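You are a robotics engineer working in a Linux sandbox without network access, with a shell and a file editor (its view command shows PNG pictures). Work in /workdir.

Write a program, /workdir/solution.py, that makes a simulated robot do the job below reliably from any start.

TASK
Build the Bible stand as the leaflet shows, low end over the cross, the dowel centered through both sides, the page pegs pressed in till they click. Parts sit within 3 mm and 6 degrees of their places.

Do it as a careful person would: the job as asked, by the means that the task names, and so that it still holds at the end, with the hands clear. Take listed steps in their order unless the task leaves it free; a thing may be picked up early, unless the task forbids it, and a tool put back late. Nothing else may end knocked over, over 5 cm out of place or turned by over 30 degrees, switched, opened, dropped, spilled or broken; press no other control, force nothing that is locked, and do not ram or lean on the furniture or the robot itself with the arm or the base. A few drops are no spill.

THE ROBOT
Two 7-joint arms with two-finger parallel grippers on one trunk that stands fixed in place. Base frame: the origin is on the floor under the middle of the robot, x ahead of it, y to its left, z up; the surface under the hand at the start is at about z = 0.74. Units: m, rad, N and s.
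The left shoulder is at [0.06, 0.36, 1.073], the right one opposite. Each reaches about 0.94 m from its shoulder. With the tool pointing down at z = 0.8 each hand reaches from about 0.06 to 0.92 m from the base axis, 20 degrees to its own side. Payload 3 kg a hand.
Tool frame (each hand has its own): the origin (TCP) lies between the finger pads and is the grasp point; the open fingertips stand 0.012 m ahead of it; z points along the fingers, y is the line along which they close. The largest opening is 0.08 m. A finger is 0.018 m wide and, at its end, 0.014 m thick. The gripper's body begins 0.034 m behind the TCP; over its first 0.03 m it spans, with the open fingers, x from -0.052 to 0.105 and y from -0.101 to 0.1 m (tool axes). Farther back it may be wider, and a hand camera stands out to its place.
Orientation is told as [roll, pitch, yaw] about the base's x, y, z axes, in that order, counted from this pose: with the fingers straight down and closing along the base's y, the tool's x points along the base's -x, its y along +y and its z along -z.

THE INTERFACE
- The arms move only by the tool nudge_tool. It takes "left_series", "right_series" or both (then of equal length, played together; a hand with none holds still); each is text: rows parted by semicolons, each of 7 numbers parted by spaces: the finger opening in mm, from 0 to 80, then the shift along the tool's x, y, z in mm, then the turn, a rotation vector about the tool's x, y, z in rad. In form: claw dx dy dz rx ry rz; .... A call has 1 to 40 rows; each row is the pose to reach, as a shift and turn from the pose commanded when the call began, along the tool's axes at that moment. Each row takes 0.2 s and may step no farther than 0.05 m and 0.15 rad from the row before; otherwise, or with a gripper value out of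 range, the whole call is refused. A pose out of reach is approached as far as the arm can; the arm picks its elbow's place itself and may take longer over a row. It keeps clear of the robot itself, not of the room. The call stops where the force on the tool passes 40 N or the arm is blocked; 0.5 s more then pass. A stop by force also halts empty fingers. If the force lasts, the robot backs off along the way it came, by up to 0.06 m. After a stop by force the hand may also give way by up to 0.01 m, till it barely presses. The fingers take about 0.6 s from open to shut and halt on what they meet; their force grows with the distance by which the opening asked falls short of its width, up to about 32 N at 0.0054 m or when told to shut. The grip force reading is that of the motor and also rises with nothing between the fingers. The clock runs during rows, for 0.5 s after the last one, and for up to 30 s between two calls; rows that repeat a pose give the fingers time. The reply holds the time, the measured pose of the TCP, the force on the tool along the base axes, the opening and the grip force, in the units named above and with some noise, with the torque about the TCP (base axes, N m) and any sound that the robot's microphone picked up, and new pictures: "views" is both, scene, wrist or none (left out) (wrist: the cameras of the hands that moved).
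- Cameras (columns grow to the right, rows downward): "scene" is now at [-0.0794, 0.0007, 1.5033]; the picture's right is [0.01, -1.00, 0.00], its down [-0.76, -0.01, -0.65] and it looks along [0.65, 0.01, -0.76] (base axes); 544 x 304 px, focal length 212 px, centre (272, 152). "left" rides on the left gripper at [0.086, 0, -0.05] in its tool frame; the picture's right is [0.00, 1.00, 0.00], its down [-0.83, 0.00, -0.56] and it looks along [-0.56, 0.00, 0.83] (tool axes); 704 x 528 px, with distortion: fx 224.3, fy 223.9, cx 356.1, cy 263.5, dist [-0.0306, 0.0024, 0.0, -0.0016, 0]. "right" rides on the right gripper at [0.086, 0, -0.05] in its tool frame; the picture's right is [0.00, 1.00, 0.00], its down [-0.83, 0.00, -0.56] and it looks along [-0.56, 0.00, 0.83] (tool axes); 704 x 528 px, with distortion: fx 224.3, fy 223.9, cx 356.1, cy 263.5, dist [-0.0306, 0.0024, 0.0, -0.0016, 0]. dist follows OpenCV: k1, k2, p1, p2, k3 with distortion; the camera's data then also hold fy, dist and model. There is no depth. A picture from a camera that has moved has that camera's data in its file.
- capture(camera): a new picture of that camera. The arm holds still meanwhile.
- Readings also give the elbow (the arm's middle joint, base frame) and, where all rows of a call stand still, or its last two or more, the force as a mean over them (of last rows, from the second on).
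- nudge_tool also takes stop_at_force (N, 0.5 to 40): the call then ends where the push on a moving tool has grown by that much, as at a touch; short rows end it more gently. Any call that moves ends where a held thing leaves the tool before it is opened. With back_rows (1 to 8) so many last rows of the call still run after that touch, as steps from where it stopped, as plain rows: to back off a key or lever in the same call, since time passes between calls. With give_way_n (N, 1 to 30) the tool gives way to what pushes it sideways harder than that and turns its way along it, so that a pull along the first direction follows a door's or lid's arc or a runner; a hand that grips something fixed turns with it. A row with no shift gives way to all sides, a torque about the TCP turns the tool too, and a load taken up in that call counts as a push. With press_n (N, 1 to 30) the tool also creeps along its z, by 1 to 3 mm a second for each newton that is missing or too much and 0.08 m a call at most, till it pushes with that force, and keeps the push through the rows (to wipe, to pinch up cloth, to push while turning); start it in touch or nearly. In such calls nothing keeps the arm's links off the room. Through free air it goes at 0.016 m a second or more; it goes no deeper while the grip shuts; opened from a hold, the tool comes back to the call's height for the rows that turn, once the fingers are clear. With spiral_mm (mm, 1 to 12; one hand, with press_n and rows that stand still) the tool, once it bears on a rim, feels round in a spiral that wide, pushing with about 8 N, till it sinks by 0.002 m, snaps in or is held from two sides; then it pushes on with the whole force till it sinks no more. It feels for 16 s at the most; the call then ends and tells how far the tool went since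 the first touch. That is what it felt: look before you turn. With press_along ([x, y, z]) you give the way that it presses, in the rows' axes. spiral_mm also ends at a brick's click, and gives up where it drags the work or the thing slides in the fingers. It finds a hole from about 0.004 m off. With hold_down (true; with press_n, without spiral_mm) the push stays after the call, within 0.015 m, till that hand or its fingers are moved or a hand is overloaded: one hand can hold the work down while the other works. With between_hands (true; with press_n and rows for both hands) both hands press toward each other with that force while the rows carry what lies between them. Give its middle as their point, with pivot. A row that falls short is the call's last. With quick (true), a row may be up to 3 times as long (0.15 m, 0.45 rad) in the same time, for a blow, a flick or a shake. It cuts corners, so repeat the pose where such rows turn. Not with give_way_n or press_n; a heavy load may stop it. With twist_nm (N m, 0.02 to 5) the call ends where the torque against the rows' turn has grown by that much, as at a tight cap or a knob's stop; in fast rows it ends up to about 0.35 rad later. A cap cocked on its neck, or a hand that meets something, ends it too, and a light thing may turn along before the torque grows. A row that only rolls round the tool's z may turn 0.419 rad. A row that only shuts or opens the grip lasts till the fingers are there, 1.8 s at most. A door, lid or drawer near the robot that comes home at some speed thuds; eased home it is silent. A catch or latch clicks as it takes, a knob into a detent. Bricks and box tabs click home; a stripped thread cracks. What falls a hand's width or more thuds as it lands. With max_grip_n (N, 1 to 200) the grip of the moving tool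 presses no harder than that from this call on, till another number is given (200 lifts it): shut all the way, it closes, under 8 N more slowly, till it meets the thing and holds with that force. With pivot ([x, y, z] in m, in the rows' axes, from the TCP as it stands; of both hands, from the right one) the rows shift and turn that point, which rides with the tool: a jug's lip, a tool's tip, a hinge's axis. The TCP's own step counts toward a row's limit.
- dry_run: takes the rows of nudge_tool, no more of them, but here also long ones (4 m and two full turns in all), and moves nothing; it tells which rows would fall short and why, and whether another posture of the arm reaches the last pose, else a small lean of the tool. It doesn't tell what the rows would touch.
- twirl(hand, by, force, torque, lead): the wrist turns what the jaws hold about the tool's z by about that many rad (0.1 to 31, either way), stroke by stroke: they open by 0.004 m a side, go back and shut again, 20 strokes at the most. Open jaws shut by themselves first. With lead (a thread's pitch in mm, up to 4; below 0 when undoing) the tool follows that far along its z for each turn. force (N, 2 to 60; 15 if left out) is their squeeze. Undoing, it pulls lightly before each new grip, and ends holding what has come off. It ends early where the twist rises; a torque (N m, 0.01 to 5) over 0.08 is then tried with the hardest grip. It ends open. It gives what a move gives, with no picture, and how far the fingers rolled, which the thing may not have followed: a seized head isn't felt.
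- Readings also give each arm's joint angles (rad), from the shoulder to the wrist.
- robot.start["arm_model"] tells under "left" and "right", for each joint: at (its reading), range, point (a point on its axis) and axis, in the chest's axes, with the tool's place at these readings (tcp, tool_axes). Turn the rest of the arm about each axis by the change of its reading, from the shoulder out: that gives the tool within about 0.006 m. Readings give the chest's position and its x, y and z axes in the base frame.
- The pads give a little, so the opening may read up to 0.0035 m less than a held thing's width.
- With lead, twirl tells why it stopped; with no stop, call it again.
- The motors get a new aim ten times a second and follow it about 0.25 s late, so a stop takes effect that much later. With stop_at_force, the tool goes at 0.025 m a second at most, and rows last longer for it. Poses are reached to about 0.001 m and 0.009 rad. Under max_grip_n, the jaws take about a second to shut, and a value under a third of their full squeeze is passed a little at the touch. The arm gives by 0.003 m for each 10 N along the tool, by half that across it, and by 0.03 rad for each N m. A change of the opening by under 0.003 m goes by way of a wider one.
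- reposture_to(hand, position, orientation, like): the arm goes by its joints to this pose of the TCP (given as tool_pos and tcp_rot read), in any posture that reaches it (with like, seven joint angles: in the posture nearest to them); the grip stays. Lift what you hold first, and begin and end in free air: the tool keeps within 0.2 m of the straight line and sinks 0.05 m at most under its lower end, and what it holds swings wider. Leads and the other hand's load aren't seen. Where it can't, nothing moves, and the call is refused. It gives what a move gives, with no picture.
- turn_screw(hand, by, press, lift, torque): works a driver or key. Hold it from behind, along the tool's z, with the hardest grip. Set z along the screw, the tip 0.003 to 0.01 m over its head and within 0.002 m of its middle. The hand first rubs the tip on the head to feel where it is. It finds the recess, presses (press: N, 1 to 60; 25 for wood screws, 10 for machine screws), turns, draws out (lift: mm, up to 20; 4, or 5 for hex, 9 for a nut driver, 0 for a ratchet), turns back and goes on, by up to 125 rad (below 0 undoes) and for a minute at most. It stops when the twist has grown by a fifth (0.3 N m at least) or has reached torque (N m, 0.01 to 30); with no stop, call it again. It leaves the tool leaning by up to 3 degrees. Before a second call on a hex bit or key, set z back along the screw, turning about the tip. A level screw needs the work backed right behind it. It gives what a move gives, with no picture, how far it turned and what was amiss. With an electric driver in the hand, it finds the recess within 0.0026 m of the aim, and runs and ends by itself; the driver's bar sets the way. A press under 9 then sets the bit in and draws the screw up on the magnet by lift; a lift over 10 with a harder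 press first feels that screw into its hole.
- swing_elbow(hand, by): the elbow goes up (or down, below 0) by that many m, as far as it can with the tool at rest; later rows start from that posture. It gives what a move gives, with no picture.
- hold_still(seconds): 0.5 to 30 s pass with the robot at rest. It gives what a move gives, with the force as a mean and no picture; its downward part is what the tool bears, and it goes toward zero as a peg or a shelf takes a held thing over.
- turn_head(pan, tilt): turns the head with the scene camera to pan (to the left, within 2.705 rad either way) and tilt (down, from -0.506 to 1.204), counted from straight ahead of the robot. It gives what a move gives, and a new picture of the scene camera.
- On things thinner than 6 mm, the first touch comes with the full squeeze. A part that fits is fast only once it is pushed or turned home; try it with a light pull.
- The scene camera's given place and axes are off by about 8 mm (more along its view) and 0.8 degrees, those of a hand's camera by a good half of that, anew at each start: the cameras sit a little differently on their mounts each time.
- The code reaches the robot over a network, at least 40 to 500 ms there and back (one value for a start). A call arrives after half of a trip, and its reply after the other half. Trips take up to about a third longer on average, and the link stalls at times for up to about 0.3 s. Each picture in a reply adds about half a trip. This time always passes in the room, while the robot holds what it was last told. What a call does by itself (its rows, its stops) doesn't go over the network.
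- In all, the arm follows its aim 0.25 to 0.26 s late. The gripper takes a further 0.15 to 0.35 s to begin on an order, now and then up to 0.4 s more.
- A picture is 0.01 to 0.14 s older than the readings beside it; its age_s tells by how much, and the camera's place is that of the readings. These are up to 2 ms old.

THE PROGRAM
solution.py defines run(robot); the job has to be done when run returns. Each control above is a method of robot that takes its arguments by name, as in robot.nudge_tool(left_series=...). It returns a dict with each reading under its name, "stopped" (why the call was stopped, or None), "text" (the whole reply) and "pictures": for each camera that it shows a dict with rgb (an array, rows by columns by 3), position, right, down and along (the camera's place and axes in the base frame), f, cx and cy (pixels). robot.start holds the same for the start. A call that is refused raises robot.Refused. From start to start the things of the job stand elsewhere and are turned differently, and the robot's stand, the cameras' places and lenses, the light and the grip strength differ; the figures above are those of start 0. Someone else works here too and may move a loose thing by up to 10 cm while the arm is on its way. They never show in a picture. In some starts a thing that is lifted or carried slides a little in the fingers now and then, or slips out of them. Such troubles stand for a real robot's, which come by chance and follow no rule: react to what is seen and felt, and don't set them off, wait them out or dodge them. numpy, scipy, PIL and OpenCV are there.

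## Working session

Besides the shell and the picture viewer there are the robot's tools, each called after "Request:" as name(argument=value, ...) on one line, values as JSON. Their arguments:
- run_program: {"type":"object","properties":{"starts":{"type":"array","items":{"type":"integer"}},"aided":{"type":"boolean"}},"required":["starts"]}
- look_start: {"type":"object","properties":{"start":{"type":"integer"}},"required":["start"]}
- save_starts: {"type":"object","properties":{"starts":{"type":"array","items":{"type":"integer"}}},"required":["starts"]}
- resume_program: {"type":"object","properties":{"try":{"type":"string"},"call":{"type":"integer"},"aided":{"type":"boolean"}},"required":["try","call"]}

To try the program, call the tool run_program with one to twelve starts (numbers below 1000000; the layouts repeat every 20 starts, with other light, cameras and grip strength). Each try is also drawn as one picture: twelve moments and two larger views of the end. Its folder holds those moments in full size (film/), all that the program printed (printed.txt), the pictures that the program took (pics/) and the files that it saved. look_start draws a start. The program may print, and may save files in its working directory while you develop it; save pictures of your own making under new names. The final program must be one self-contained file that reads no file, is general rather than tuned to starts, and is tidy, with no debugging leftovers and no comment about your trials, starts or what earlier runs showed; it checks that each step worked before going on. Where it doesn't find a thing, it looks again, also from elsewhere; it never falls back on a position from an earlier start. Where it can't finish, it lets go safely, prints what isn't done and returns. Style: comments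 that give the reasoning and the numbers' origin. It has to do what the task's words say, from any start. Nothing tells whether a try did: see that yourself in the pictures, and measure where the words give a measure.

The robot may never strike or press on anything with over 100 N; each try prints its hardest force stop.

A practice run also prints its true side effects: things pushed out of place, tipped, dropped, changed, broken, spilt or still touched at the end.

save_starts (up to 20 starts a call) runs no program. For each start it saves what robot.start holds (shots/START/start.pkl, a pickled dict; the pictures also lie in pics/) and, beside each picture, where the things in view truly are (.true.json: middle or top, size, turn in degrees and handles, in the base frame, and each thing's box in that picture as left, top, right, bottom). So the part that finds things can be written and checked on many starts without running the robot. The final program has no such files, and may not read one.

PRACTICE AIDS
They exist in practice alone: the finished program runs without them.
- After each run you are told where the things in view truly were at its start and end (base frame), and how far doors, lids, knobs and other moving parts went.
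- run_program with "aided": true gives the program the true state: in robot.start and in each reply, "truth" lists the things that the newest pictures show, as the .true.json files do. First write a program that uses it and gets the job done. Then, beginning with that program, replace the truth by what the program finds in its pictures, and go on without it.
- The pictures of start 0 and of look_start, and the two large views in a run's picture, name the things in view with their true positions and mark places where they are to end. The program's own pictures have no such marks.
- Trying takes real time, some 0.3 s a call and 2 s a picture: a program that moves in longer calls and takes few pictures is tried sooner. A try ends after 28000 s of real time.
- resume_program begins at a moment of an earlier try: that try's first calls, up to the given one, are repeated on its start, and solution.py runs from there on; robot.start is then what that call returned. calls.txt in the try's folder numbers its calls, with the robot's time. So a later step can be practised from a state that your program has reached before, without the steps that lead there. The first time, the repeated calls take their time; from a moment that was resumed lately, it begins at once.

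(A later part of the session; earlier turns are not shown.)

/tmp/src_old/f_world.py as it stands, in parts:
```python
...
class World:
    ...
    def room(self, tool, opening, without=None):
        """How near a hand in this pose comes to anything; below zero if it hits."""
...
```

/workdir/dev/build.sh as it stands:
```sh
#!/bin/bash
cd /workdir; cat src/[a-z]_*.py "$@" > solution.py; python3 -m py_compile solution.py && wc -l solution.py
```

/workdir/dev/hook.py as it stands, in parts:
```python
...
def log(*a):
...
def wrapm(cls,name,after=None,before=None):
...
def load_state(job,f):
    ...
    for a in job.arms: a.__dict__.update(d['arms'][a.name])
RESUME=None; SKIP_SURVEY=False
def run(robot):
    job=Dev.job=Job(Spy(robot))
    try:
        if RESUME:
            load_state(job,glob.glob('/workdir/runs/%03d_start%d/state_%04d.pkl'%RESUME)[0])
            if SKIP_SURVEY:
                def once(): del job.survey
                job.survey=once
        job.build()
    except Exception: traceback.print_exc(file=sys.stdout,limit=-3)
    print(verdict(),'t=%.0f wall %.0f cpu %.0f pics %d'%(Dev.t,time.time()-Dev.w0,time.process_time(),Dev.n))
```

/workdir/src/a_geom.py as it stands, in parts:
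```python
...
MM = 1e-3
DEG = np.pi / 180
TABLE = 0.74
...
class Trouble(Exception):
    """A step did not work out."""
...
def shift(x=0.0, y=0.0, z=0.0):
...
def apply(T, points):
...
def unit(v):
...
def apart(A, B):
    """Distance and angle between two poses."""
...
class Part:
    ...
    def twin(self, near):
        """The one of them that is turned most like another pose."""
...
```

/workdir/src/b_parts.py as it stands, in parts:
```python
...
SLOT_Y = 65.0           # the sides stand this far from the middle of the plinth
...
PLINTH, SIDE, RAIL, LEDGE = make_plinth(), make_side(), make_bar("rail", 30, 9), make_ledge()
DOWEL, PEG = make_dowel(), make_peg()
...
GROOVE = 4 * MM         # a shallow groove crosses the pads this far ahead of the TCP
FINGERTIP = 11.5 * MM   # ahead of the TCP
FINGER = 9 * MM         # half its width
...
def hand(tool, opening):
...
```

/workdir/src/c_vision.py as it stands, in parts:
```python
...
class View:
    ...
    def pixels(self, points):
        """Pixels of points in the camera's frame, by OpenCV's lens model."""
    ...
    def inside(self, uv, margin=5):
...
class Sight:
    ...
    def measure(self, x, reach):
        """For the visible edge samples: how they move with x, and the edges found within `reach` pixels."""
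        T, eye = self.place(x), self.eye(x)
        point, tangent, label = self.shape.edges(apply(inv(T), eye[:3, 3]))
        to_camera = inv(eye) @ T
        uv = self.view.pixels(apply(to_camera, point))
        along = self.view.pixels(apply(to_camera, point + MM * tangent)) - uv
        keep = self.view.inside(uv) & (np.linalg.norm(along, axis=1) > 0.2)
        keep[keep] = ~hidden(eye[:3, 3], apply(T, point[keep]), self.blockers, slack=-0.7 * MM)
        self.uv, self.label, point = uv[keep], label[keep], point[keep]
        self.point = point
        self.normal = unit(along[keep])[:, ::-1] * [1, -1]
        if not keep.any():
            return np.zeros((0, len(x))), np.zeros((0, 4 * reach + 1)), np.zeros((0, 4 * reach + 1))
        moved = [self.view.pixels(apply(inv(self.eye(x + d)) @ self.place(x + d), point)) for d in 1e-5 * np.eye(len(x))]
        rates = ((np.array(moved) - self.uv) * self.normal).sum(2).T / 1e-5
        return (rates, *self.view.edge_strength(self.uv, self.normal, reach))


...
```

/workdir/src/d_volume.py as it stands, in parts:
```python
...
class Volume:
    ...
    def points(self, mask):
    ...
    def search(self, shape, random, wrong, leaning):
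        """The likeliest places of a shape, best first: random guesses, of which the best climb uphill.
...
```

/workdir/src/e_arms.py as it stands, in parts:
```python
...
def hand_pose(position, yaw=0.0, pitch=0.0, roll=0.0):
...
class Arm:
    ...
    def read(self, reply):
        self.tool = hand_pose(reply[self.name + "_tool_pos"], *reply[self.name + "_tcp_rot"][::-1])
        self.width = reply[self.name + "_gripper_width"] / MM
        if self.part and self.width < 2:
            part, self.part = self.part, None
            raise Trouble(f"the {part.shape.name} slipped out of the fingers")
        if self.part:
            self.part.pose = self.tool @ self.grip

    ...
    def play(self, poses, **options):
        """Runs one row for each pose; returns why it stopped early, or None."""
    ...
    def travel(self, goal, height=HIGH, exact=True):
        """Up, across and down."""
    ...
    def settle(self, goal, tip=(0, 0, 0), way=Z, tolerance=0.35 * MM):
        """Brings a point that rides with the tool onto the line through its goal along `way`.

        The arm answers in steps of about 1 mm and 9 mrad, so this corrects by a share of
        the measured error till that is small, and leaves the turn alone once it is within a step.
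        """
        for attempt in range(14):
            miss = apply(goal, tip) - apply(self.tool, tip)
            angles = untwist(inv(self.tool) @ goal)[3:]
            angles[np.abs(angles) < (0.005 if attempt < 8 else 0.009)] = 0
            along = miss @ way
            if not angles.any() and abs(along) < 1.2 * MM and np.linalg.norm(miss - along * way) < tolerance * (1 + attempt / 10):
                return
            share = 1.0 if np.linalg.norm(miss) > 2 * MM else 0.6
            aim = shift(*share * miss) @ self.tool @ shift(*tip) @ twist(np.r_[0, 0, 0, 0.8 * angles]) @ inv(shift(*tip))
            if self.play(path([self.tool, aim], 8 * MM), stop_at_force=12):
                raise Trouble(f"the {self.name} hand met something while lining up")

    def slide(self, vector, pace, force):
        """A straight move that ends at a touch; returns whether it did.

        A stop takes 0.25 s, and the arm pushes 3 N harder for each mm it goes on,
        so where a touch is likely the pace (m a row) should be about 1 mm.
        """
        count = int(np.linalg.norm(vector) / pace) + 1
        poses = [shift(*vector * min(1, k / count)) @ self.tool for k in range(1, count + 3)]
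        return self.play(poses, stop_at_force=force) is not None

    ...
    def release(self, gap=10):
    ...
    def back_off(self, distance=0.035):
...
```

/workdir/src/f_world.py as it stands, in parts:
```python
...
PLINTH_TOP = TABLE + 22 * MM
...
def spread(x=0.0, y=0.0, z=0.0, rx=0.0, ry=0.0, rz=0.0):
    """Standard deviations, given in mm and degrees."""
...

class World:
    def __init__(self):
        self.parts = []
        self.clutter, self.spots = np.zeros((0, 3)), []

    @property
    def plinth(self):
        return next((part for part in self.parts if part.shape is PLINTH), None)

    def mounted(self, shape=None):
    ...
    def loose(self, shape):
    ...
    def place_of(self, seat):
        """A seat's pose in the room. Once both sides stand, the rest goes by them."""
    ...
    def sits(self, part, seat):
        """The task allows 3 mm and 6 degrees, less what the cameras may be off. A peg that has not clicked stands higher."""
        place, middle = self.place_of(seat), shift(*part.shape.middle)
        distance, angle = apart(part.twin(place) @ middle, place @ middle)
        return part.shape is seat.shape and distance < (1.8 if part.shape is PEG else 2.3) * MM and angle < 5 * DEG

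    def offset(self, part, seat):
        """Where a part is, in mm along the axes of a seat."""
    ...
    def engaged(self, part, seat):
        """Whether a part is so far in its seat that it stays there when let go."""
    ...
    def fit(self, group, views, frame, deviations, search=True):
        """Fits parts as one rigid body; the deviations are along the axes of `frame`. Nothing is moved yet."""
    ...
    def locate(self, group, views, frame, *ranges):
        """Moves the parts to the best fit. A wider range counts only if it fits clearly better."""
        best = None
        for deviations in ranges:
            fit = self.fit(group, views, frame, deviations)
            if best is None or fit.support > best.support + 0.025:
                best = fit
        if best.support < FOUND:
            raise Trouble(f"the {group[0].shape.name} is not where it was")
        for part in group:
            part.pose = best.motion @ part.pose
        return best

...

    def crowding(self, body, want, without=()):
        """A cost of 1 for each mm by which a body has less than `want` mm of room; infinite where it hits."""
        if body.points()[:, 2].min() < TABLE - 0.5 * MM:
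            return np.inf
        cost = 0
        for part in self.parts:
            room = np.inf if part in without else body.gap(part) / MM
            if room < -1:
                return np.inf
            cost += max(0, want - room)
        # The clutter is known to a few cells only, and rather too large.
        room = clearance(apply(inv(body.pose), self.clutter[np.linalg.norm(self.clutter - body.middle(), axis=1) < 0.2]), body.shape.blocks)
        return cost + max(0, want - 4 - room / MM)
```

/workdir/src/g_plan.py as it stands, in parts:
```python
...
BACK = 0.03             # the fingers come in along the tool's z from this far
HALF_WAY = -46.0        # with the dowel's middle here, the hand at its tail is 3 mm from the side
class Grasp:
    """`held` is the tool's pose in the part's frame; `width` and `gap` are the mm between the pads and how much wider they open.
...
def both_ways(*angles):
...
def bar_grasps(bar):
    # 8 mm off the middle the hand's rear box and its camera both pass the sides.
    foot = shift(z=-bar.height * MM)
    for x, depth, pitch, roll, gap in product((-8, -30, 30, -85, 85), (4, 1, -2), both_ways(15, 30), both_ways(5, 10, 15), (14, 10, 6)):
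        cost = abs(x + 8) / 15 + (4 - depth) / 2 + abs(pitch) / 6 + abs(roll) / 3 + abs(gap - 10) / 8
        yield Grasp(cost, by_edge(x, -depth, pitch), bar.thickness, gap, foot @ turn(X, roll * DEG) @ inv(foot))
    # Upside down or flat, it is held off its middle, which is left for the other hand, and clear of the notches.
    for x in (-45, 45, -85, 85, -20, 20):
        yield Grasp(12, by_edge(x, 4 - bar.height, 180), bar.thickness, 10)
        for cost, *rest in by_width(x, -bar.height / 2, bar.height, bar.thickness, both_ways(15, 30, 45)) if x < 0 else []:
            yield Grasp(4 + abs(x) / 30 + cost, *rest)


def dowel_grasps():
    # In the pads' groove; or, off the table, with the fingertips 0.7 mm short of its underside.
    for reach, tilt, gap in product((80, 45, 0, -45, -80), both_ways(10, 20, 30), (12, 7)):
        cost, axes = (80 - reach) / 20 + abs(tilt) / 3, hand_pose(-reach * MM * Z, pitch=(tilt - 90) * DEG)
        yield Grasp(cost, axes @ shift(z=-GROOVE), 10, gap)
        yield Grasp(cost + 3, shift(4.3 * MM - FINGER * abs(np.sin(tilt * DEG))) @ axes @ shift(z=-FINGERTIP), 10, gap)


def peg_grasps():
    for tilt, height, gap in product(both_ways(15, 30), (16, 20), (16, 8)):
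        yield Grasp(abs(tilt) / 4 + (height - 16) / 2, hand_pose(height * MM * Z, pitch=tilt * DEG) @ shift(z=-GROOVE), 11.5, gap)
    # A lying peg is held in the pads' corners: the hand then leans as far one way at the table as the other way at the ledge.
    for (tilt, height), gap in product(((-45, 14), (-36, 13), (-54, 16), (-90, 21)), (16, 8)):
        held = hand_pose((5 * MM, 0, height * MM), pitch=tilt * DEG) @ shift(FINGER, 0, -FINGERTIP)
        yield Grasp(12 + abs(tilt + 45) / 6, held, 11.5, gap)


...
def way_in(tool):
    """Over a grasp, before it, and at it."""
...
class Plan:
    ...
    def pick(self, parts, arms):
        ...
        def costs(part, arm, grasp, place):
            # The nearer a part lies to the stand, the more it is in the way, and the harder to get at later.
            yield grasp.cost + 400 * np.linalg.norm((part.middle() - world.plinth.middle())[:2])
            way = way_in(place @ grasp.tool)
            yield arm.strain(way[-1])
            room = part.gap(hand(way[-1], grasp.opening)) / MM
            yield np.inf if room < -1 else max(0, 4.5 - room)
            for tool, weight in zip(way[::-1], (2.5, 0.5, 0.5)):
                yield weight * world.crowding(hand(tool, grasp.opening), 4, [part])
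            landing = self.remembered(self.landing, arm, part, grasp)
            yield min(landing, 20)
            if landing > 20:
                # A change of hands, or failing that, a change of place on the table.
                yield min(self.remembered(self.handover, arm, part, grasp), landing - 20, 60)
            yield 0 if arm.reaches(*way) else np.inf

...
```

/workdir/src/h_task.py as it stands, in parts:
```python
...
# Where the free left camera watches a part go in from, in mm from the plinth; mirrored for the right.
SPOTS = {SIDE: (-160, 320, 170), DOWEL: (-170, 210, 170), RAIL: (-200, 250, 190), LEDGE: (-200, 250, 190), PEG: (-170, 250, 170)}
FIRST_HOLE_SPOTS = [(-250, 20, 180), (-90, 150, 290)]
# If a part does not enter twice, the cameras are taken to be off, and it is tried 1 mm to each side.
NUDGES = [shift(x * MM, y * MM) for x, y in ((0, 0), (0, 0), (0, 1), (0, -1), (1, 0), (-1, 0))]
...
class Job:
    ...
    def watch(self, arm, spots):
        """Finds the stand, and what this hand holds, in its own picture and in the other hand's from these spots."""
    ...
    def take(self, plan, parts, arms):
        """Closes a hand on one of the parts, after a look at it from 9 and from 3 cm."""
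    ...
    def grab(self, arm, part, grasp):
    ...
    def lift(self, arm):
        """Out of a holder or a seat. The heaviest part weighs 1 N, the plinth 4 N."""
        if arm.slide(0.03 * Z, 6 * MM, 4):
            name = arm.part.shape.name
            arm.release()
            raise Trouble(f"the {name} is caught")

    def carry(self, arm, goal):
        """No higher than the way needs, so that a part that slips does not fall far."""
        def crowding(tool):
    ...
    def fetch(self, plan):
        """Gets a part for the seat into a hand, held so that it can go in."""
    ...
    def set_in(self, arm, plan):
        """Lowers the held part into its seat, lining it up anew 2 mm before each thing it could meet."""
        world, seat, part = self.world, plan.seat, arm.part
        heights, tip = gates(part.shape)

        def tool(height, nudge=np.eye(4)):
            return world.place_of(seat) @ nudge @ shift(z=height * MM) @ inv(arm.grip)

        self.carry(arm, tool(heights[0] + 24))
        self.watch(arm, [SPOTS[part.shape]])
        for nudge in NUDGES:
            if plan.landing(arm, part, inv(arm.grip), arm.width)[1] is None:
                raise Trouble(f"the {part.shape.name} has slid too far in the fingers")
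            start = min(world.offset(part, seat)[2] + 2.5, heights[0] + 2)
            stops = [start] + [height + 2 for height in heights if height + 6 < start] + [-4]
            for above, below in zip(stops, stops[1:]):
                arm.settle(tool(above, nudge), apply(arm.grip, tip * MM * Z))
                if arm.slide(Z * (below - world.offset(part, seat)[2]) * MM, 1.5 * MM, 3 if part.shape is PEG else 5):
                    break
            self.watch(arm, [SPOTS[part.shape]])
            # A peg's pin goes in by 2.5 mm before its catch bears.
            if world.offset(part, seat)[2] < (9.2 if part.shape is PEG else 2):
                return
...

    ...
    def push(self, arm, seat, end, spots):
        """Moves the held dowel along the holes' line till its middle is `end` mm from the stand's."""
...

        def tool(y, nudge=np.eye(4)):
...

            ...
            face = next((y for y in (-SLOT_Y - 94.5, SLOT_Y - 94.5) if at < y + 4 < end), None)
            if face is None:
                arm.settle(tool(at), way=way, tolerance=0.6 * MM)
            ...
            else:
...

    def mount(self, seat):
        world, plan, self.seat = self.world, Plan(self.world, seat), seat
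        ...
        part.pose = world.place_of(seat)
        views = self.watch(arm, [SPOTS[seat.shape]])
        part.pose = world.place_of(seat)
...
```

```bash
cd /workdir && sed -n '196,393p' runs/014_start3/log.txt | grep -v "truth err" | grep -v "plinth+" | cut -c1-190
```

```text
== low rail  (call 274, t=509) wall 589 cpu 91
  pick 1.9s left rail tcp [477.72  78.35 777.19] ypr [  2.32 -15.09   0.19] held at [-85.   0.   2.] cost 10.6 open 19 crowd 0.0
  locate #277 rail+0 v[106] sup 0.90/0.90 n 134 x [-0.45  0.12 -0.03] [-0.01  0.01  0.04] seat [-149.03   20.59  -55.09] [ 0.17 -0.08 88.83]
  locate #279 rail+0 v[106, 107] sup 0.86/0.86 n 272 x [ 0.04  0.02 -0.04] [-0.01  0.01  0.  ] seat [-149.05   20.64  -55.14] [ 0.17 -0.07 88.83]
    settle #280 calls=1 miss [-0.43 -0.31  0.59] [ 2.3   0.08 -2.58]
    slide #281 left asked [  8.22   0.72 -29.56] went [  8.1   0.1 -30.3] stop False F [ 0.22 -0.08  0.05] w 19.3
    settle #283 calls=2 miss [-0.02 -0.52  0.26] [ 2.3   0.08 -2.58]
    fingers #284 left 0 w 8.4 F [-0.22 -0.18  0.23]
    slide #285 left asked [ 0.  0. 30.] went [-0.1  0.4 28.9] stop False F [ 0.05 -0.09 -0.35] w 8.4
    carried #287 left at 0.96
  locate #290 rail+0 v[108, 109] sup 0.75/0.75/0.75 n 255 x [-0.44  0.22  0.42] [-0.41  0.8  -0.07] seat [ 1.87  1.72 57.65] [0.26 0.78 0.48]
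    settle #294 calls=4 miss [-0.2  -0.07  0.94] [-3.22 -1.28  1.88]
    slide #295 left asked [ -0.    -0.   -14.94] went [ -0.2  -0.3 -15.8] stop False F [-0.03  0.03 -0.54] w 8.4
    settle #297 calls=2 miss [-0.06 -0.38  0.53] [ 0.78 -1.28  1.88]
      #298 t=578.0 nud stopped in row 19 (left hand): touch
    slide #298 left asked [ -0.    -0.   -27.83] went [  0.    0.1 -23.8] stop True F [-1.  -0.2  0.2] w 8.4
  locate #300 rail+0 v[110, 111] sup 0.77/0.78/0.77 n 206 x [-0.54 -0.05  0.24] [-0.21 -0.33  0.02] seat [ 0.52 -0.32  0.36] [ 0.19 -0.34 -0.26]
    fingers #301 left 18 w 18.8 F [-0.14  0.01 -0.17]
  locate #304 rail+0 v[112, 113] sup 0.82 n 278 x [ 0.17 -0.15  0.08] [ 0.27  0.09 -0.08] seat [ 0.17 -0.15  0.08] [ 0.27  0.09 -0.08]
== middle rail  (call 304, t=584) wall 663 cpu 97
  pick 9.2s left rail tcp [591.25 117.   777.35] ypr [  2.18 -15.16   0.8 ] held at [30.  0.  2.] cost 8.0 open 19 crowd 0.0
  locate #309 rail+0 v[114] sup 0.96/0.94 n 96 x [-0.38  0.32 -0.01] [ 0.    0.   -0.06] seat [-183.2   -16.73  -77.94] [ 0.77 -0.16 88.81]
  locate #311 rail+0 v[114, 115] sup 0.94/0.94 n 186 x [-0.24 -0.02 -0.11] [-0.    0.02  0.  ] seat [-183.19  -16.96  -78.05] [ 0.77 -0.13 88.82]
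    settle #312 calls=1 miss [-0.23 -0.07 -0.07] [ 3.71  2.16 -4.65]
    slide #313 left asked [  8.04   0.77 -28.89] went [  7.9   1.  -28.1] stop False F [-0.07 -0.18  0.26] w 18.8
    settle #316 calls=3 miss [ 0.26 -0.47 -0.31] [ 3.71  2.16 -4.65]
    fingers #317 left 0 w 8.7 F [ 0.12 -0.04  0.28]
    slide #318 left asked [ 0.  0. 30.] went [ 0.5  0.1 29.6] stop False F [-0.24  0.   -0.08] w 8.7
    carried #320 left at 0.98
  locate #323 rail+0 v[116, 117] sup 0.71/0.71/0.71 n 230 x [-0.37  0.3  -0.35] [0.02 0.07 0.13] seat [-0.11 -0.6  60.38] [ 0.18  0.06 -0.59]
    settle #324 calls=1 miss [-0.22  0.02 -0.16] [-2.77  3.05  2.06]
    slide #325 left asked [ -0.    -0.   -13.84] went [ -1.2   0.  -14. ] stop False F [-0.02 -0.08 -0.04] w 8.7
    settle #326 calls=1 miss [-0.22 -0.18 -0.26] [-2.77  3.05  2.06]
      #327 t=643.9 nud stopped in row 20 (left hand): touch
    slide #327 left asked [ -0.    -0.   -27.04] went [  0.5  -0.6 -22.5] stop True F [ 0.  -0.4 -0.3] w 8.7
  locate #329 rail+0 v[118, 119] sup 0.80/0.80/0.80 n 197 x [ 0.44 -0.2   0.32] [-0.02 -0.1  -0.12] seat [ 0.33 -0.11  0.01] [ 0.17 -0.04 -0.01]
    fingers #330 left 19 w 18.6 F [ 0.16 -0.16  0.23]
  locate #333 rail+0 v[120, 121] sup 0.79 n 246 x [ 0.13 -0.06  0.11] [0.09 0.01 0.01] seat [ 0.13 -0.06  0.11] [0.09 0.01 0.01]
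== top rail  (call 333, t=650) wall 729 cpu 109
  pick 6.0s left rail tcp [475.19 137.88 776.03] ypr [ 2.38 -0.14 15.07] held at [-85.   0.   2.] cost 13.6 open 23 crowd 0.0
  locate #338 rail+0 v[122] sup 0.70/0.70 n 163 x [-0.48  0.04 -0.04] [-0.02  0.01 -0.08] seat [-217.    -53.58 -100.7 ] [ 0.05 -0.12 88.63]
  locate #340 rail+0 v[122, 123] sup 0.77/0.77 n 330 x [ 0.26  0.14 -0.05] [-0.02  0.08  0.06] seat [-217.12  -53.29 -100.75] [ 0.03 -0.04 88.7 ]
    settle #341 calls=1 miss [ 0.41 -0.21  0.45] [-1.69  1.43 -2.47]
      #342 t=676.9 nud stopped in row 9 (left hand): touch
    slide #342 left asked [ -0.71   7.98 -29.42] went [  0.    7.4 -24.5] stop True F [-0.2  0.  -0.4] w 22.5
>>> At the top rail: the fingers touched something on their way to the rail.
== survey  (call 344, t=683) wall 756 cpu 116
  review [('plinth', '0.82', True), ('side', '0.72', True), ('side', '0.68', True), ('rail', '0.80', True), ('rail', '0.80', True), ('dowel', '0.65', True)]
  find_all v124-137 11s missing {}
== top rail  (call 374, t=734) wall 823 cpu 136
  pick 5.2s left rail tcp [477.48 137.89 773.21] ypr [ -0.66 -14.53  15.2 ] held at [-85.   0.  -1.] cost 14.6 open 23 crowd 0.4
  locate #377 rail+0 v[138] sup 0.71/0.71 n 143 x [-0.39  0.24 -0.03] [-0.   -0.02 -0.02] seat [-217.58  -51.69 -100.77] [-0.3  -0.06 89.61]
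  locate #379 rail+0 v[138, 139] sup 0.77/0.77 n 284 x [ 0.2  -0.08 -0.03] [-0.    0.02  0.02] seat [-217.5   -51.49 -100.8 ] [-0.3  -0.04 89.63]
    settle #380 calls=1 miss [0.07 0.22 0.24] [ 1.77  1.07 -1.29]
      #381 t=770.2 nud stopped in row 8 (left hand): touch
    slide #381 left asked [  7.29   7.55 -28.26] went [  4.8   4.6 -20.2] stop True F [-0.8  0.2  1.5] w 23.3
>>> At the top rail: the fingers touched something on their way to the rail.
== survey  (call 383, t=776) wall 851 cpu 142
  review [('plinth', '0.82', True), ('side', '0.72', True), ('side', '0.69', True), ('rail', '0.81', True), ('rail', '0.81', True), ('dowel', '0.68', True)]
  find_all v140-153 11s missing {}
== top rail  (call 413, t=828) wall 917 cpu 163
  pick 5.4s left rail tcp [477.37 137.14 776.25] ypr [ 3.16 -0.01 14.66] held at [-85.   0.   2.] cost 13.6 open 23 crowd 0.0
  locate #416 rail+0 v[154] sup 0.75/0.75 n 148 x [-0.36  0.18 -0.03] [ 0.   -0.    0.01] seat [-217.38  -51.93 -100.71] [-0.34 -0.01 89.59]
  locate #418 rail+0 v[154, 155] sup 0.75/0.75 n 320 x [ 0.14  0.13 -0.01] [ 0.02  0.04 -0.  ] seat [-217.5   -51.77 -100.73] [-0.32  0.03 89.58]
    settle #419 calls=1 miss [-0.4  -0.24  0.52] [-3.75  0.63  3.61]
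    slide #420 left asked [ -0.04   7.84 -29.54] went [  0.6   8.  -30. ] stop False F [ 0.3   0.19 -0.29] w 23.1
    settle #423 calls=3 miss [-0.26  0.16 -0.36] [-3.75  0.63  3.61]
    fingers #424 left 0 w 8.5 F [0.18 0.35 0.  ]
    slide #425 left asked [ 0.  0. 30.] went [ 0.7 -0.2 30.8] stop False F [-0.07 -0.39  0.02] w 8.5
    carried #427 left at 0.98
  locate #430 rail+0 v[156, 157] sup 0.83/0.83/0.83 n 222 x [-0.75  0.22 -0.65] [-0.27 -0.7   0.17] seat [-1.02  0.23 62.97] [ 0.5  -0.81  0.13]
    settle #432 calls=2 miss [ 0.03  0.2  -0.66] [ 2.27 -2.19 -2.4 ]
    slide #433 left asked [ -0.    -0.   -13.34] went [ -0.3   0.5 -12.8] stop False F [ 0.15 -0.08 -0.18] w 8.5
    settle #439 calls=6 miss [-0.26 -0.18  0.56] [ 2.26 -1.19 -1.41]
      #440 t=900.8 nud stopped in row 20 (left hand): touch
    slide #440 left asked [ -0.    -0.   -27.86] went [  0.2   0.4 -24.1] stop True F [-0.4 -0.2  1.5] w 8.4
  locate #442 rail+0 v[158, 159] sup 0.77/0.77/0.77 n 209 x [ 0.56  0.03 -0.46] [-0.09  0.    0.11] seat [-0.53 -0.16  0.22] [-0.04 -0.07 -0.09]
    fingers #443 left 18 w 18.1 F [-0.13 -0.11  0.16]
  locate #446 rail+0 v[160, 161] sup 0.78 n 283 x [-0.51 -0.1   0.17] [ 0.05  0.08 -0.06] seat [-0.51 -0.1   0.17] [ 0.04  0.08 -0.06]
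== ledge  (call 446, t=907) wall 995 cpu 171
  pick 0.2s left ledge tcp [550.68 183.34 795.08] ypr [ 2.29 -0.    0.3 ] held at [-8.  0. -4.] cost 0.0 open 22 crowd 0.0
  locate #451 ledge+0 v[162] sup 0.75/0.75 n 160 x [-0.49 -0.72 -0.05] [ 0.01 -0.    0.68] seat [-250.36   63.09  -31.36] [ 0.31 -0.01 89.38]
  locate #453 ledge+0 v[162, 163] sup 0.70/0.70 n 316 x [ 0.08  0.   -0.12] [ 0.01 -0.03 -0.01] seat [-250.36   63.16  -31.48] [ 0.33 -0.03 89.37]
    settle #455 calls=2 miss [ 0.24  0.55 -0.1 ] [-1.33  2.53  0.85]
    slide #456 left asked [ -0.23  -0.38 -29.9 ] went [  0.   -1.6 -29.9] stop False F [-0.12  0.12 -0.08] w 22.1
    settle #457 calls=1 miss [ 0.23 -0.22 -0.  ] [-1.33  2.53  0.85]
    fingers #458 left 0 w 11.8 F [-0.14  0.07  0.19]
    slide #459 left asked [ 0.  0. 30.] went [ 0.2  0.3 31.4] stop False F [ 0.17  0.25 -0.87] w 11.8
    carried #461 left at 0.96
  locate #464 ledge+0 v[164, 165] sup 0.73/0.74/0.73 n 340 x [ 0.06 -0.14 -0.26] [-0.22  0.04  0.04] seat [ 1.3  -0.58 59.48] [ 0.34 -0.07 -0.08]
    settle #468 calls=4 miss [ 0.21 -0.29 -0.52] [ 3.08 -1.26  2.34]
    slide #469 left asked [ -0.    -0.   -13.48] went [  0.6   1.7 -12.9] stop False F [-0.3  -0.23 -0.76] w 11.8
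    settle #474 calls=5 miss [ 0.41 -0.29 -0.42] [ 3.08 -1.26  2.34]
      #475 t=963.9 nud stopped in row 19 (left hand): touch
    slide #475 left asked [ -0.    -0.   -27.78] went [ -0.3   0.  -23.8] stop True F [ 0.   0.2 -0.1] w 11.8
  locate #477 ledge+0 v[166, 167] sup 0.71/0.71/0.71 n 291 x [-0.25  0.13  0.01] [ 0.14  0.05 -0.1 ] seat [ 0.6   0.35 -0.05] [-0.32  0.09 -0.04]
    fingers #478 left 22 w 21.9 F [-0.41 -0.08  0.17]
  locate #481 ledge+0 v[168, 169] sup 0.69 n 385 x [ 0.44  0.03 -0.13] [-0.05  0.08 -0.09] seat [ 0.44  0.03 -0.13] [-0.05  0.08 -0.09]
== right peg  (call 481, t=970) wall 1069 cpu 176
  pick 0.1s right peg tcp [ 478.36 -213.17  770.13] ypr [23.35 -0.86  0.27] held at [ 0.  0. 20.] cost 0.0 open 28 crowd 0.0
  locate #486 peg+0 v[170] sup 0.59/0.59 n 48 x [-0.41  0.17  0.01] [-0.01  0.   -0.  ] seat [-41.62 -99.37 -80.25] [ 0.26 -0.86 19.73]
  locate #488 peg+0 v[170, 171] sup 0.66/0.66 n 100 x [ 0.04 -0.09  0.06] [-0.01  0.01 -0.  ] seat [-41.59 -99.47 -80.19] [ 0.26 -0.85 19.73]
    settle #494 calls=6 miss [ 0.17 -0.01  0.21] [ 2.47  0.82 -2.48]
    slide #495 right asked [  0.19   0.31 -30.21] went [ -1.   -0.3 -30.5] stop False F [ 0.02  0.1  -0.1 ] w 27.6
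    settle #496 calls=1 miss [-0.19  0.49  0.01] [ 2.47  0.82 -2.48]
    fingers #497 right 0 w 11.5 F [-0.1   0.16  0.16]
    slide #498 right asked [ 0.  0. 30.] went [ 0.4  0.3 28.8] stop False F [-0.2   0.12  0.05] w 11.5
    carried #500 right at 0.86
  locate #503 peg+0 v[172, 173] sup 0.73/0.72/0.72 n 66 x [ 0.02  0.14 -0.57] [ 0.01  0.46 -0.  ] seat [-1.06 -1.11 34.59] [-0.1   0.33 -0.28]
    settle #508 calls=5 miss [-0.   -0.28  0.18] [-0.73 -2.96  4.96]
      #509 t=1019.7 nud stopped in row 5 (right hand): touch
    slide #509 right asked [ -0.    -0.   -16.18] went [ 0.  -0.1 -4.2] stop True F [-0.6  1.1 -0.8] w 11.4
  locate #511 peg+0 v[174, 175] sup 0.61/0.62/0.63 n 48 x [-0.28  0.01  0.28] [ 0.01  0.45 -0.  ] seat [ 0.1  -0.48  7.71] [ 0.07  0.31 -0.23]
      #512 t=1023.9 nud stopped in row 9 (right hand): touch
    slide #512 right asked [ -0.    -0.   -13.41] went [ 0.4  0.1 -3.6] stop True F [-0.1  0.7 -1.1] w 11.4
      #513 t=1027.0 nud heard: snap | stopped in row 12 (right hand): touch
    slide #513 right asked [ -0.    -0.   -11.61] went [ 0.3  0.7 -4. ] stop True F [-0.5 -0.9  1.1] w 11.4
    fingers #514 right 21 w 21.1 F [-0.03  0.36  0.09]
  locate #517 peg+0 v[176, 177] sup 0.68 n 92 x [-0.41 -0.2   0.72] [ 0.19 -0.13 -0.  ] seat [-0.41 -0.2   0.72] [ 0.19 -0.13 -0.  ]
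== left peg  (call 517, t=1031) wall 1136 cpu 180
  pick 0.0s right peg tcp [ 421.06 -295.14  770.41] ypr [15.55 -0.6   0.57] held at [ 0.  0. 20.] cost 0.0 open 28 crowd 0.0
  locate #522 peg+0 v[178] sup 0.65/0.65 n 48 x [-0.26 -0.01  0.01] [-0.01  0.   -0.  ] seat [-104.15 -258.08  -79.96] [ 0.56 -0.6  11.91]
  locate #524 peg+0 v[178, 179] sup 0.68/0.68 n 100 x [-0.25 -0.11  0.05] [-0.02  0.   -0.01] seat [-104.41 -258.17  -79.91] [ 0.54 -0.59 11.91]
    settle #525 calls=1 miss [-0.13  0.41  0.73] [0.53 0.27 2.2 ]
    slide #526 right asked [  0.35  -0.05 -30.73] went [  0.7  -0.6 -31. ] stop False F [-0.02 -0.04 -0.22] w 27.8
    settle #527 calls=1 miss [ 0.35 -0.45 -0.17] [0.53 0.27 2.2 ]
    fingers #528 right 0 w 11.2 F [-0.21  0.08  0.33]
    slide #529 right asked [ 0.  0. 30.] went [ 0.2  0.7 29.4] stop False F [-0.38 -0.31 -0.31] w 11.2
    carried #531 right at 0.88
  locate #534 peg+0 v[180, 181] sup 0.70/0.70/0.70 n 62 x [ 0.   -0.03 -0.03] [ 0.03  0.56 -0.  ] seat [ 0.56 -0.21 33.24] [-0.2   0.64 -0.32]
    settle #536 calls=2 miss [-0.28  0.03  0.34] [-4.56  0.73 -3.47]
      #537 t=1072.2 nud stopped in row 6 (right hand): touch
    slide #537 right asked [ -0.    -0.   -16.34] went [ 1.   0.6 -5.4] stop True F [ 0.1 -0.5 -0.2] w 11.3
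  locate #539 peg+0 v[182, 183] sup 0.50/0.50/0.55 n 56 x [ 4.44  0.01 -2.29] [ 0.06 -4.93  0.  ] seat [-1.89 -0.53  9.26] [ 1.36 -4.7   0.21]
    settle #541 calls=2 miss [-0.05 -0.16  0.29] [ 1.81 -3.39 -4.68]
      #542 t=1078.3 nud stopped in row 4 (right hand): touch
    slide #542 right asked [ -0.    -0.   -16.05] went [-0.1  0.6 -3.3] stop True F [-1.4  0.1 -0.8] w 11.3
  locate #544 peg+0 v[184, 185] sup 0.54/0.55/0.46 n 54 x [-0.33  0.03  0.6 ] [-0.01  0.5   0.  ] seat [-0.03  0.24  8.16] [-0.01  0.2   0.22]
      #545 t=1082.3 nud stopped in row 8 (right hand): touch
    slide #545 right asked [ -0.    -0.   -13.86] went [ 0.4 -0.6 -2. ] stop True F [ 0.3 -0.8  0. ] w 11.3
      #546 t=1085.4 nud heard: snap | stopped in row 12 (right hand): touch
    slide #546 right asked [ -0.    -0.   -13.66] went [-0.6  0.1 -3.6] stop True F [ 0.  -0.1 -0.5] w 11.3
    fingers #547 right 21 w 21.1 F [ 0.09 -0.1   0.19]
  locate #550 peg+0 v[186, 187] sup 0.66 n 94 x [0.09 0.11 1.69] [-0.06  0.6   0.  ] seat [0.09 0.11 1.69] [-0.06  0.6  -0.  ]
== survey  (call 553, t=1102) wall 1224 cpu 185
  review [('plinth', '0.78', True), ('side', '0.75', True), ('side', '0.74', True), ('rail', '0.84', True), ('rail', '0.81', True), ('dowel', '0.67', True), ('rail', '0.78', True), ('ledge',
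  find_all v188-201 7s missing {}
>>> The stand is built.
>>> GOOD 1.0 0.1 0.6 1.0 1.1 1.3 0.5 1.2 1.2 t=1153 wall 1282 cpu 203 pics 201
```

```bash
cd /workdir && for r in runs/011_start* runs/012_start*; do echo "$r: $(sed -n '/== dowel/,/== low rail/p' $r/printed.txt | grep -c 'locate.*dowel') $(sed -n '/== dowel/,/== low rail/p' $r/printed.txt | grep -i 'stopped\|trouble\|reach\|At the' | cut -c1-110 | tr '\n' ';')"; done; sed -n '/== dowel/,/== low rail/p' runs/012_start5/printed.txt | cut -c1-200
```

```text
runs/011_start0: 0 
runs/011_start2: 0 
runs/011_start8: 0 
runs/012_start1: 7 
runs/012_start10: 5       #131 t=212.1 stopped in row 8 (right hand): touch;TROUBLE the plinth is not where it was;    raise Trouble(f"the {group[0].shape.name} is not where it was");<run_path>.Trouble: the plinth is not where it was;
runs/012_start11: 7       #120 t=213.2 stopped in row 6 (right hand): touch;TROUBLE the plinth is not where it was;    raise Trouble(f"the {group[0].shape.name} is not where it was");<run_path>.Trouble: the plinth is not where it was;
runs/012_start12: 8       #122 t=224.9 stopped in row 6 (right hand): touch;
runs/012_start2: 7       #106 t=189.5 stopped in row 6 (right hand): touch;      #111 t=193.8 stopped in row 5 (right hand): touch;      #116 t=198.2 stopped in row 5 (right hand): touch;      #121 t=202.6 stopped in row 5 (right hand): touch;TROUBLE the dowel does not go into its hole;    raise Trouble("the dowel does not go into its hole");<run_path>.Trouble: the dowel does not go into its hole;
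runs/012_start3: 7 
runs/012_start4: 7       #115 t=230.0 stopped in row 7 (right hand): touch;
runs/012_start5: 0 
runs/012_start6: 8       #121 t=207.9 stopped in row 8 (right hand): touch;
runs/012_start7: 7 
runs/012_start8: 7 
runs/012_start9: 7 
```

```bash
cd /workdir && cat > dev/ed.py <<'E'
def sub(name, old, new, count=1):
    import glob
    p, = glob.glob('/workdir/src/%s_*.py' % name) if len(name) == 1 else [name]
    s = open(p).read()
    assert s.count(old) == count, (p, s.count(old), old[:80])
    open(p, 'w').write(s.replace(old, new))
def between(name, start, end, new):
    import glob
    p, = glob.glob('/workdir/src/%s_*.py' % name) if len(name) == 1 else [name]
    s = open(p).read(); assert s.count(start) == 1, (s.count(start), start)
    i = s.index(start); j = s.index(end, i + 1)
    open(p, 'w').write(s[:i] + new + s[j:])
E
cd dev && python3 - <<'E'
from ed import *
sub('e','''        self.width = reply[self.name + "_gripper_width"] / MM
''','''        self.width, self.force = reply[self.name + "_gripper_width"] / MM, reply[self.name + "_wrist_force"]
''')
sub('e','''        the measured error till that is small, and leaves the turn alone once it is within a step.
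''','''        the measured error till that is small, and leaves the turn alone once it is within a step.
        It does not go on against something that it feels.
''')
sub('e','''            along = miss @ way
            if not angles.any()''','''            along = miss @ way
            if unit(miss) @ self.force < -2.5:
                return
            if not angles.any()''')
sub('e','def slide(self, vector, pace, force):','def slide(self, vector, pace, force, **options):')
sub('e','return self.play(poses, stop_at_force=force) is not None','return self.play(poses, stop_at_force=force, **options) is not None')
sub('c','''        uv = self.view.pixels(apply(to_camera, point))
        along = self.view.pixels(apply(to_camera, point + MM * tangent)) - uv
        keep = self.view.inside(uv) & (np.linalg.norm(along, axis=1) > 0.2)
''','''        seen = apply(to_camera, point)
        uv = self.view.pixels(seen)
        along = self.view.pixels(apply(to_camera, point + MM * tangent)) - uv
        # Nearer than 5 cm, the 0.3 mm that a shape may be off come to more than a pixel.
        keep = self.view.inside(uv) & (np.linalg.norm(along, axis=1) > 0.2) & (seen[:, 2] > 0.05)
''')
sub('f','if best is None or fit.support > best.support + 0.025:','if best is None or fit.support > best.support + max(0.025, 6 / (fit.count + 1)):')
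sub('f','''A wider range counts only if it fits clearly better.''','''A wider range counts only if it fits clearly better, by 6 samples at least.''')
sub('f','''        """The task allows 3 mm and 6 degrees, less what the cameras may be off. A peg that has not clicked stands higher."""''','''        """The task allows 3 mm and 6 degrees, less what the cameras may be off. A peg that has not clicked is 4 mm too high."""''')
sub('f','distance < (1.8 if part.shape is PEG else 2.3) * MM','distance < 2.3 * MM')
between('f','''    def crowding(self''','''        # The clutter is known''','''    def crowding(self, body, want, without=()):
        """The cost of a body's having less than `want` mm of room."""
        if body.points()[:, 2].min() < TABLE - 0.5 * MM:
            return np.inf
        cost = sum(squeeze(body.gap(part) / MM, want) for part in self.parts if part not in without)
''')
sub('f','''class World:
''','''def squeeze(room, want):
    """A cost that grows with the square of the missing room, so that scant room gets shared out evenly."""
    return 2 * max(0, want - room) ** 2 / want if room > -0.5 else np.inf


class World:
''')
sub('g','''            room = part.gap(hand(way[-1], grasp.opening)) / MM
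            yield np.inf if room < -1 else max(0, 4.5 - room)
''','''            yield 2.5 * squeeze(part.gap(hand(way[-1], grasp.opening)) / MM, 4)
''')
sub('g','both_ways(5, 10, 15), (14, 10, 6)):','both_ways(5, 10, 15), (22, 16, 10, 6)):')
between('g','def dowel_grasps','def peg_grasps','''def dowel_grasps():
    # The fingertips stay 0.7 mm short of its underside, which keeps them off its rest and off the table.
    for reach, tilt, gap in product((80, 45, 0, -45, -80), both_ways(10, 20, 30), (12, 7)):
        tips = shift(4.3 * MM - FINGER * abs(np.sin(tilt * DEG))) @ hand_pose(-reach * MM * Z, pitch=(tilt - 90) * DEG)
        yield Grasp((80 - reach) / 20 + abs(tilt) / 2, tips @ shift(z=-FINGERTIP), 10, gap)


''')
sub('h','''        """Out of a holder or a seat. The heaviest part weighs 1 N, the plinth 4 N."""
        if arm.slide(0.03 * Z, 6 * MM, 4):''','''        """Out of a holder or a seat. The heaviest part weighs 1 N, the plinth 4 N; one stop may be a push that ends."""
        if all(arm.slide(0.03 * Z, 6 * MM, 4) for _ in range(2)):''')
sub('h','''SPOTS = {SIDE: (-160, 320, 170), DOWEL: (-170, 210, 170), RAIL: (-200, 250, 190), LEDGE: (-200, 250, 190), PEG: (-170, 250, 170)}
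FIRST_HOLE_SPOTS = [(-250, 20, 180), (-90, 150, 290)]
''','''SPOTS = {SIDE: [(-160, 320, 170)], DOWEL: [(-250, 20, 180), (-170, 210, 170)], RAIL: [(-200, 250, 190)],
         LEDGE: [(-200, 250, 190)], PEG: [(-170, 250, 170)]}
FIRST_HOLE_SPOTS = [(-250, 20, 180), (-90, 150, 290)]
''')
sub('h','[SPOTS[part.shape]]','SPOTS[part.shape]',2)
sub('h','[SPOTS[seat.shape]]','SPOTS[seat.shape]')
between('h','''            if face is None:''','''    def mount(self''','''            if face is not None:
                arm.settle(tool(face - 2.5, next(nudges, NUDGES[0])), apply(arm.grip, 80 * MM * Z), way, 0.5 * MM)
                at, goal = world.offset(dowel, seat)[2], face + 7.5
            else:
                goal = min(end, at + 60)
            # In a hole, a hand that did not give way would bind it.
            arm.slide(way * (goal - at) * MM, (4 if face is None else 1.5) * MM, 5, give_way_n=1)
        raise Trouble("the dowel does not go into its hole")

    def thread(self, plan):
        """The dowel is held by its tail for the first hole, then taken anew between the sides, nearer to its tip."""
        world, seat, arm = self.world, plan.seat, self.right
        dowel = next((part for part in world.loose(DOWEL) if world.engaged(part, seat)), None)
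        if dowel is None:
            dowel = self.fetch(plan).part
            self.carry(arm, world.place_of(seat) @ shift(z=(-SLOT_Y - 110) * MM) @ inv(arm.grip))
        elif world.offset(dowel, seat)[2] < HALF_WAY - 8:
            self.take(plan, [dowel], [arm])
        if arm.part:
            self.push(arm, seat, HALF_WAY, FIRST_HOLE_SPOTS)
        for _ in range(4):
            if arm.part:
                arm.release()
                arm.back_off(BACK)
            # Let go in one hole, it sags by 7 degrees.
            views, hole = self.watch(arm, SPOTS[DOWEL]), world.place_of(seat) @ shift(z=-SLOT_Y * MM)
            world.locate([dowel], views, hole, spread(0.5, 0.5, 2, 0.5, 0.5), spread(0.5, 0.5, 2, 2, 5))
            dowel.pose, at = dowel.twin(hole), world.offset(dowel, seat)[2]
            # The hand's body and its camera, one on each side of the right side, leave it the stretch from y = -30 to -4.
            end = at + np.clip(-at, -26, 26)
            grasp = Grasp(0, hand_pose((-17 - (end - at) / 2 - at) * MM * Z, pitch=-90 * DEG) @ shift(z=-GROOVE), 10, 12)
            arm.opening = grasp.opening
            if apart(arm.tool, dowel.pose @ grasp.held)[0] > 0.07:
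                arm.travel(way_in(dowel.pose @ grasp.held)[0], PLINTH_TOP + 0.16)
            self.grab(arm, dowel, grasp)
            self.push(arm, seat, end, SPOTS[DOWEL])
            if not end:
                return arm
        raise Trouble("the dowel does not come to the middle")

''')
E
cd .. && sed -n '/def push/,/def thread/p' src/h_task.py; dev/build.sh dev/hook.py; ls runs/014_start0/state* runs/014_start3/state*
```

```text
    def push(self, arm, seat, end, spots):
        """Moves the held dowel along the holes' line till its middle is `end` mm from the stand's."""
        world, dowel, nudges = self.world, arm.part, iter(NUDGES)

        def tool(y, nudge=np.eye(4)):
            return world.place_of(seat) @ nudge @ shift(z=y * MM) @ inv(arm.grip)

        for _ in range(4 + len(NUDGES)):
            self.watch(arm, spots)
            at, way = world.offset(dowel, seat)[2], world.place_of(seat)[:3, 2]
            if abs(at - end) < (2.5 if end else 1):
                return
            # The plinth slides at 2 N, so a missed hole may not be felt: the tip goes in by 7 mm, then comes a look.
            face = next((y for y in (-SLOT_Y - 94.5, SLOT_Y - 94.5) if at < y + 4 < end), None)
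            if face is not None:
                arm.settle(tool(face - 2.5, next(nudges, NUDGES[0])), apply(arm.grip, 80 * MM * Z), way, 0.5 * MM)
                at, goal = world.offset(dowel, seat)[2], face + 7.5
            else:
                goal = min(end, at + 60)
            # In a hole, a hand that did not give way would bind it.
            arm.slide(way * (goal - at) * MM, (4 if face is None else 1.5) * MM, 5, give_way_n=1)
        raise Trouble("the dowel does not go into its hole")

    def thread(self, plan):
1783 solution.py
runs/014_start0/state_0002.pkl
runs/014_start0/state_0032.pkl
runs/014_start0/state_0059.pkl
runs/014_start0/state_0086.pkl
runs/014_start0/state_0111.pkl
runs/014_start0/state_0141.pkl
runs/014_start0/state_0259.pkl
runs/014_start0/state_0289.pkl
runs/014_start0/state_0318.pkl
runs/014_start0/state_0351.pkl
runs/014_start0/state_0382.pkl
runs/014_start0/state_0419.pkl
runs/014_start0/state_0449.pkl
runs/014_start0/state_0486.pkl
runs/014_start3/state_0002.pkl
runs/014_start3/state_0032.pkl
runs/014_start3/state_0058.pkl
runs/014_start3/state_0086.pkl
runs/014_start3/state_0133.pkl
runs/014_start3/state_0163.pkl
runs/014_start3/state_0244.pkl
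runs/014_start3/state_0274.pkl
runs/014_start3/state_0304.pkl
runs/014_start3/state_0333.pkl
runs/014_start3/state_0344.pkl
runs/014_start3/state_0374.pkl
runs/014_start3/state_0383.pkl
runs/014_start3/state_0413.pkl
runs/014_start3/state_0446.pkl
runs/014_start3/state_0481.pkl
runs/014_start3/state_0517.pkl
runs/014_start3/state_0553.pkl
```

```bash
cd /workdir/dev && python3 - <<'E'
from ed import *
sub('h','< HALF_WAY - 8:','< HALF_WAY - 3:')
sub('/workdir/dev/hook.py','''        if RESUME:
            load_state(job,glob.glob('/workdir/runs/%03d_start%d/state_%04d.pkl'%RESUME)[0])
''','''        if robot.start['t']>1:
            import re
            def when(r): return float(re.search(r'call %d, t=(\\d+)'%r[2],open('/workdir/runs/%03d_start%d/log.txt'%r[:2]).read())[1])
            r=min(RESUME,key=lambda r:abs(when(r)-robot.start['t'])); log('resumed',r)
            load_state(job,'/workdir/runs/%03d_start%d/state_%04d.pkl'%r)
''')
sub('/workdir/dev/hook.py','''RESUME=None; SKIP_SURVEY=False''','''RESUME=[]; SKIP_SURVEY=False; STOP_AT=None
def _stop(self,seat):
    if seat.name==STOP_AT: raise SystemError('stop')
wrapm(Job,'mount',None,_stop)''')
E
cd ..; echo "RESUME=[(14,0,86),(14,3,86)]; SKIP_SURVEY=True; STOP_AT='low rail'" > /tmp/tail.py; dev/build.sh dev/hook.py /tmp/tail.py; sed -n '84,88p' runs/014_start0/calls.txt | cut -c1-150
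```

```text
1790 solution.py
84 176.9 s nudge_tool
85 177.1 s capture
86 177.5 s capture
87 182.8 s nudge_tool
88 187.7 s nudge_tool
```

Request:
resume_program(try="runs/014_start0", call=86, aided=true)

```text
start 0: the program ran to its end; ended at 842 s after 363 calls; force stops 0; side effects: none; picture: runs/015_start0/film.png
truly, at the start (base frame, m): stand plinth middle [0.636, -0.007, 0.751], turned -89.0 degrees; sloped stand side middle [0.553, -0.158, 0.815], turned -76.0 degrees; sloped stand side middle [0.562, -0.195, 0.815], turned -76.0 degrees; notched rail middle [0.602, 0.19, 0.76], turned -1.0 degrees; notched rail middle [0.603, 0.224, 0.76], turned -1.0 degrees; notched rail middle [0.603, 0.258, 0.76], turned -1.0 degrees; book ledge middle [0.604, 0.292, 0.772], turned -1.0 degrees; long dowel middle [0.497, 0.074, 0.757], turned -89.0 degrees; page peg middle [0.437, 0.0, 0.757], turned -53.0 degrees; page peg middle [0.442, 0.129, 0.757], turned 55.0 degrees; side holder middle [0.558, -0.177, 0.748], turned 14.0 degrees; orange highlighter barrel middle [0.565, -0.383, 0.783], turned -78.0 degrees; green highlighter barrel middle [0.507, -0.383, 0.783], turned -99.0 degrees; rail holder middle [0.603, 0.241, 0.746], turned -1.0 degrees; purple highlighter barrel middle [0.623, -0.383, 0.783], turned -84.0 degrees; blue highlighter barrel middle [0.681, -0.383, 0.783], turned -87.0 degrees
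truly, at the end (base frame, m): stand plinth middle [0.636, -0.007, 0.751], turned -89.0 degrees; sloped stand side middle [0.637, -0.072, 0.818], turned -89.0 degrees; sloped stand side middle [0.635, 0.058, 0.818], turned -89.0 degrees; notched rail middle [0.602, 0.19, 0.76], turned -1.0 degrees; notched rail middle [0.603, 0.224, 0.76], turned -1.0 degrees; notched rail middle [0.603, 0.258, 0.76], turned -1.0 degrees; book ledge middle [0.604, 0.292, 0.772], turned -1.0 degrees; long dowel middle [0.673, -0.052, 0.794], turned -90.0 degrees; page peg middle [0.437, 0.0, 0.757], turned -53.0 degrees; page peg middle [0.442, 0.129, 0.757], turned 55.0 degrees; green highlighter barrel middle [0.507, -0.383, 0.783], turned -99.0 degrees; blue ink cartridge middle [0.512, -0.495, 0.782], turned -90.0 degrees; purple ink cartridge middle [0.512, -0.537, 0.782], turned -90.0 degrees; orange highlighter barrel middle [0.565, -0.383, 0.783], turned -78.0 degrees; orange ink cartridge middle [0.512, -0.579, 0.782], turned -90.0 degrees; cartridge holder middle [0.512, -0.558, 0.753], turned -90.0 degrees
truly, parts that move: light switch rocker turns from -7 (shut) to 7 (open) degrees: 7 at the start, 7 to 7 on the way, 7 at the end
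#161 At the dowel: the fingers missed the dowel.
#232 At the dowel: the fingers missed the dowel.
#303 At the dowel: the fingers missed the dowel.
#374 At the dowel: the fingers missed the dowel.
#445 At the dowel: the fingers missed the dowel.
#449 Not done: dowel, low rail, middle rail, top rail, ledge, right peg, left peg.
#449 BAD 0.2 0.2 45.5 205.3 218.3 238.9 302.4 169.4 164.9 t=842 wall 681 cpu 101 pics 115
```

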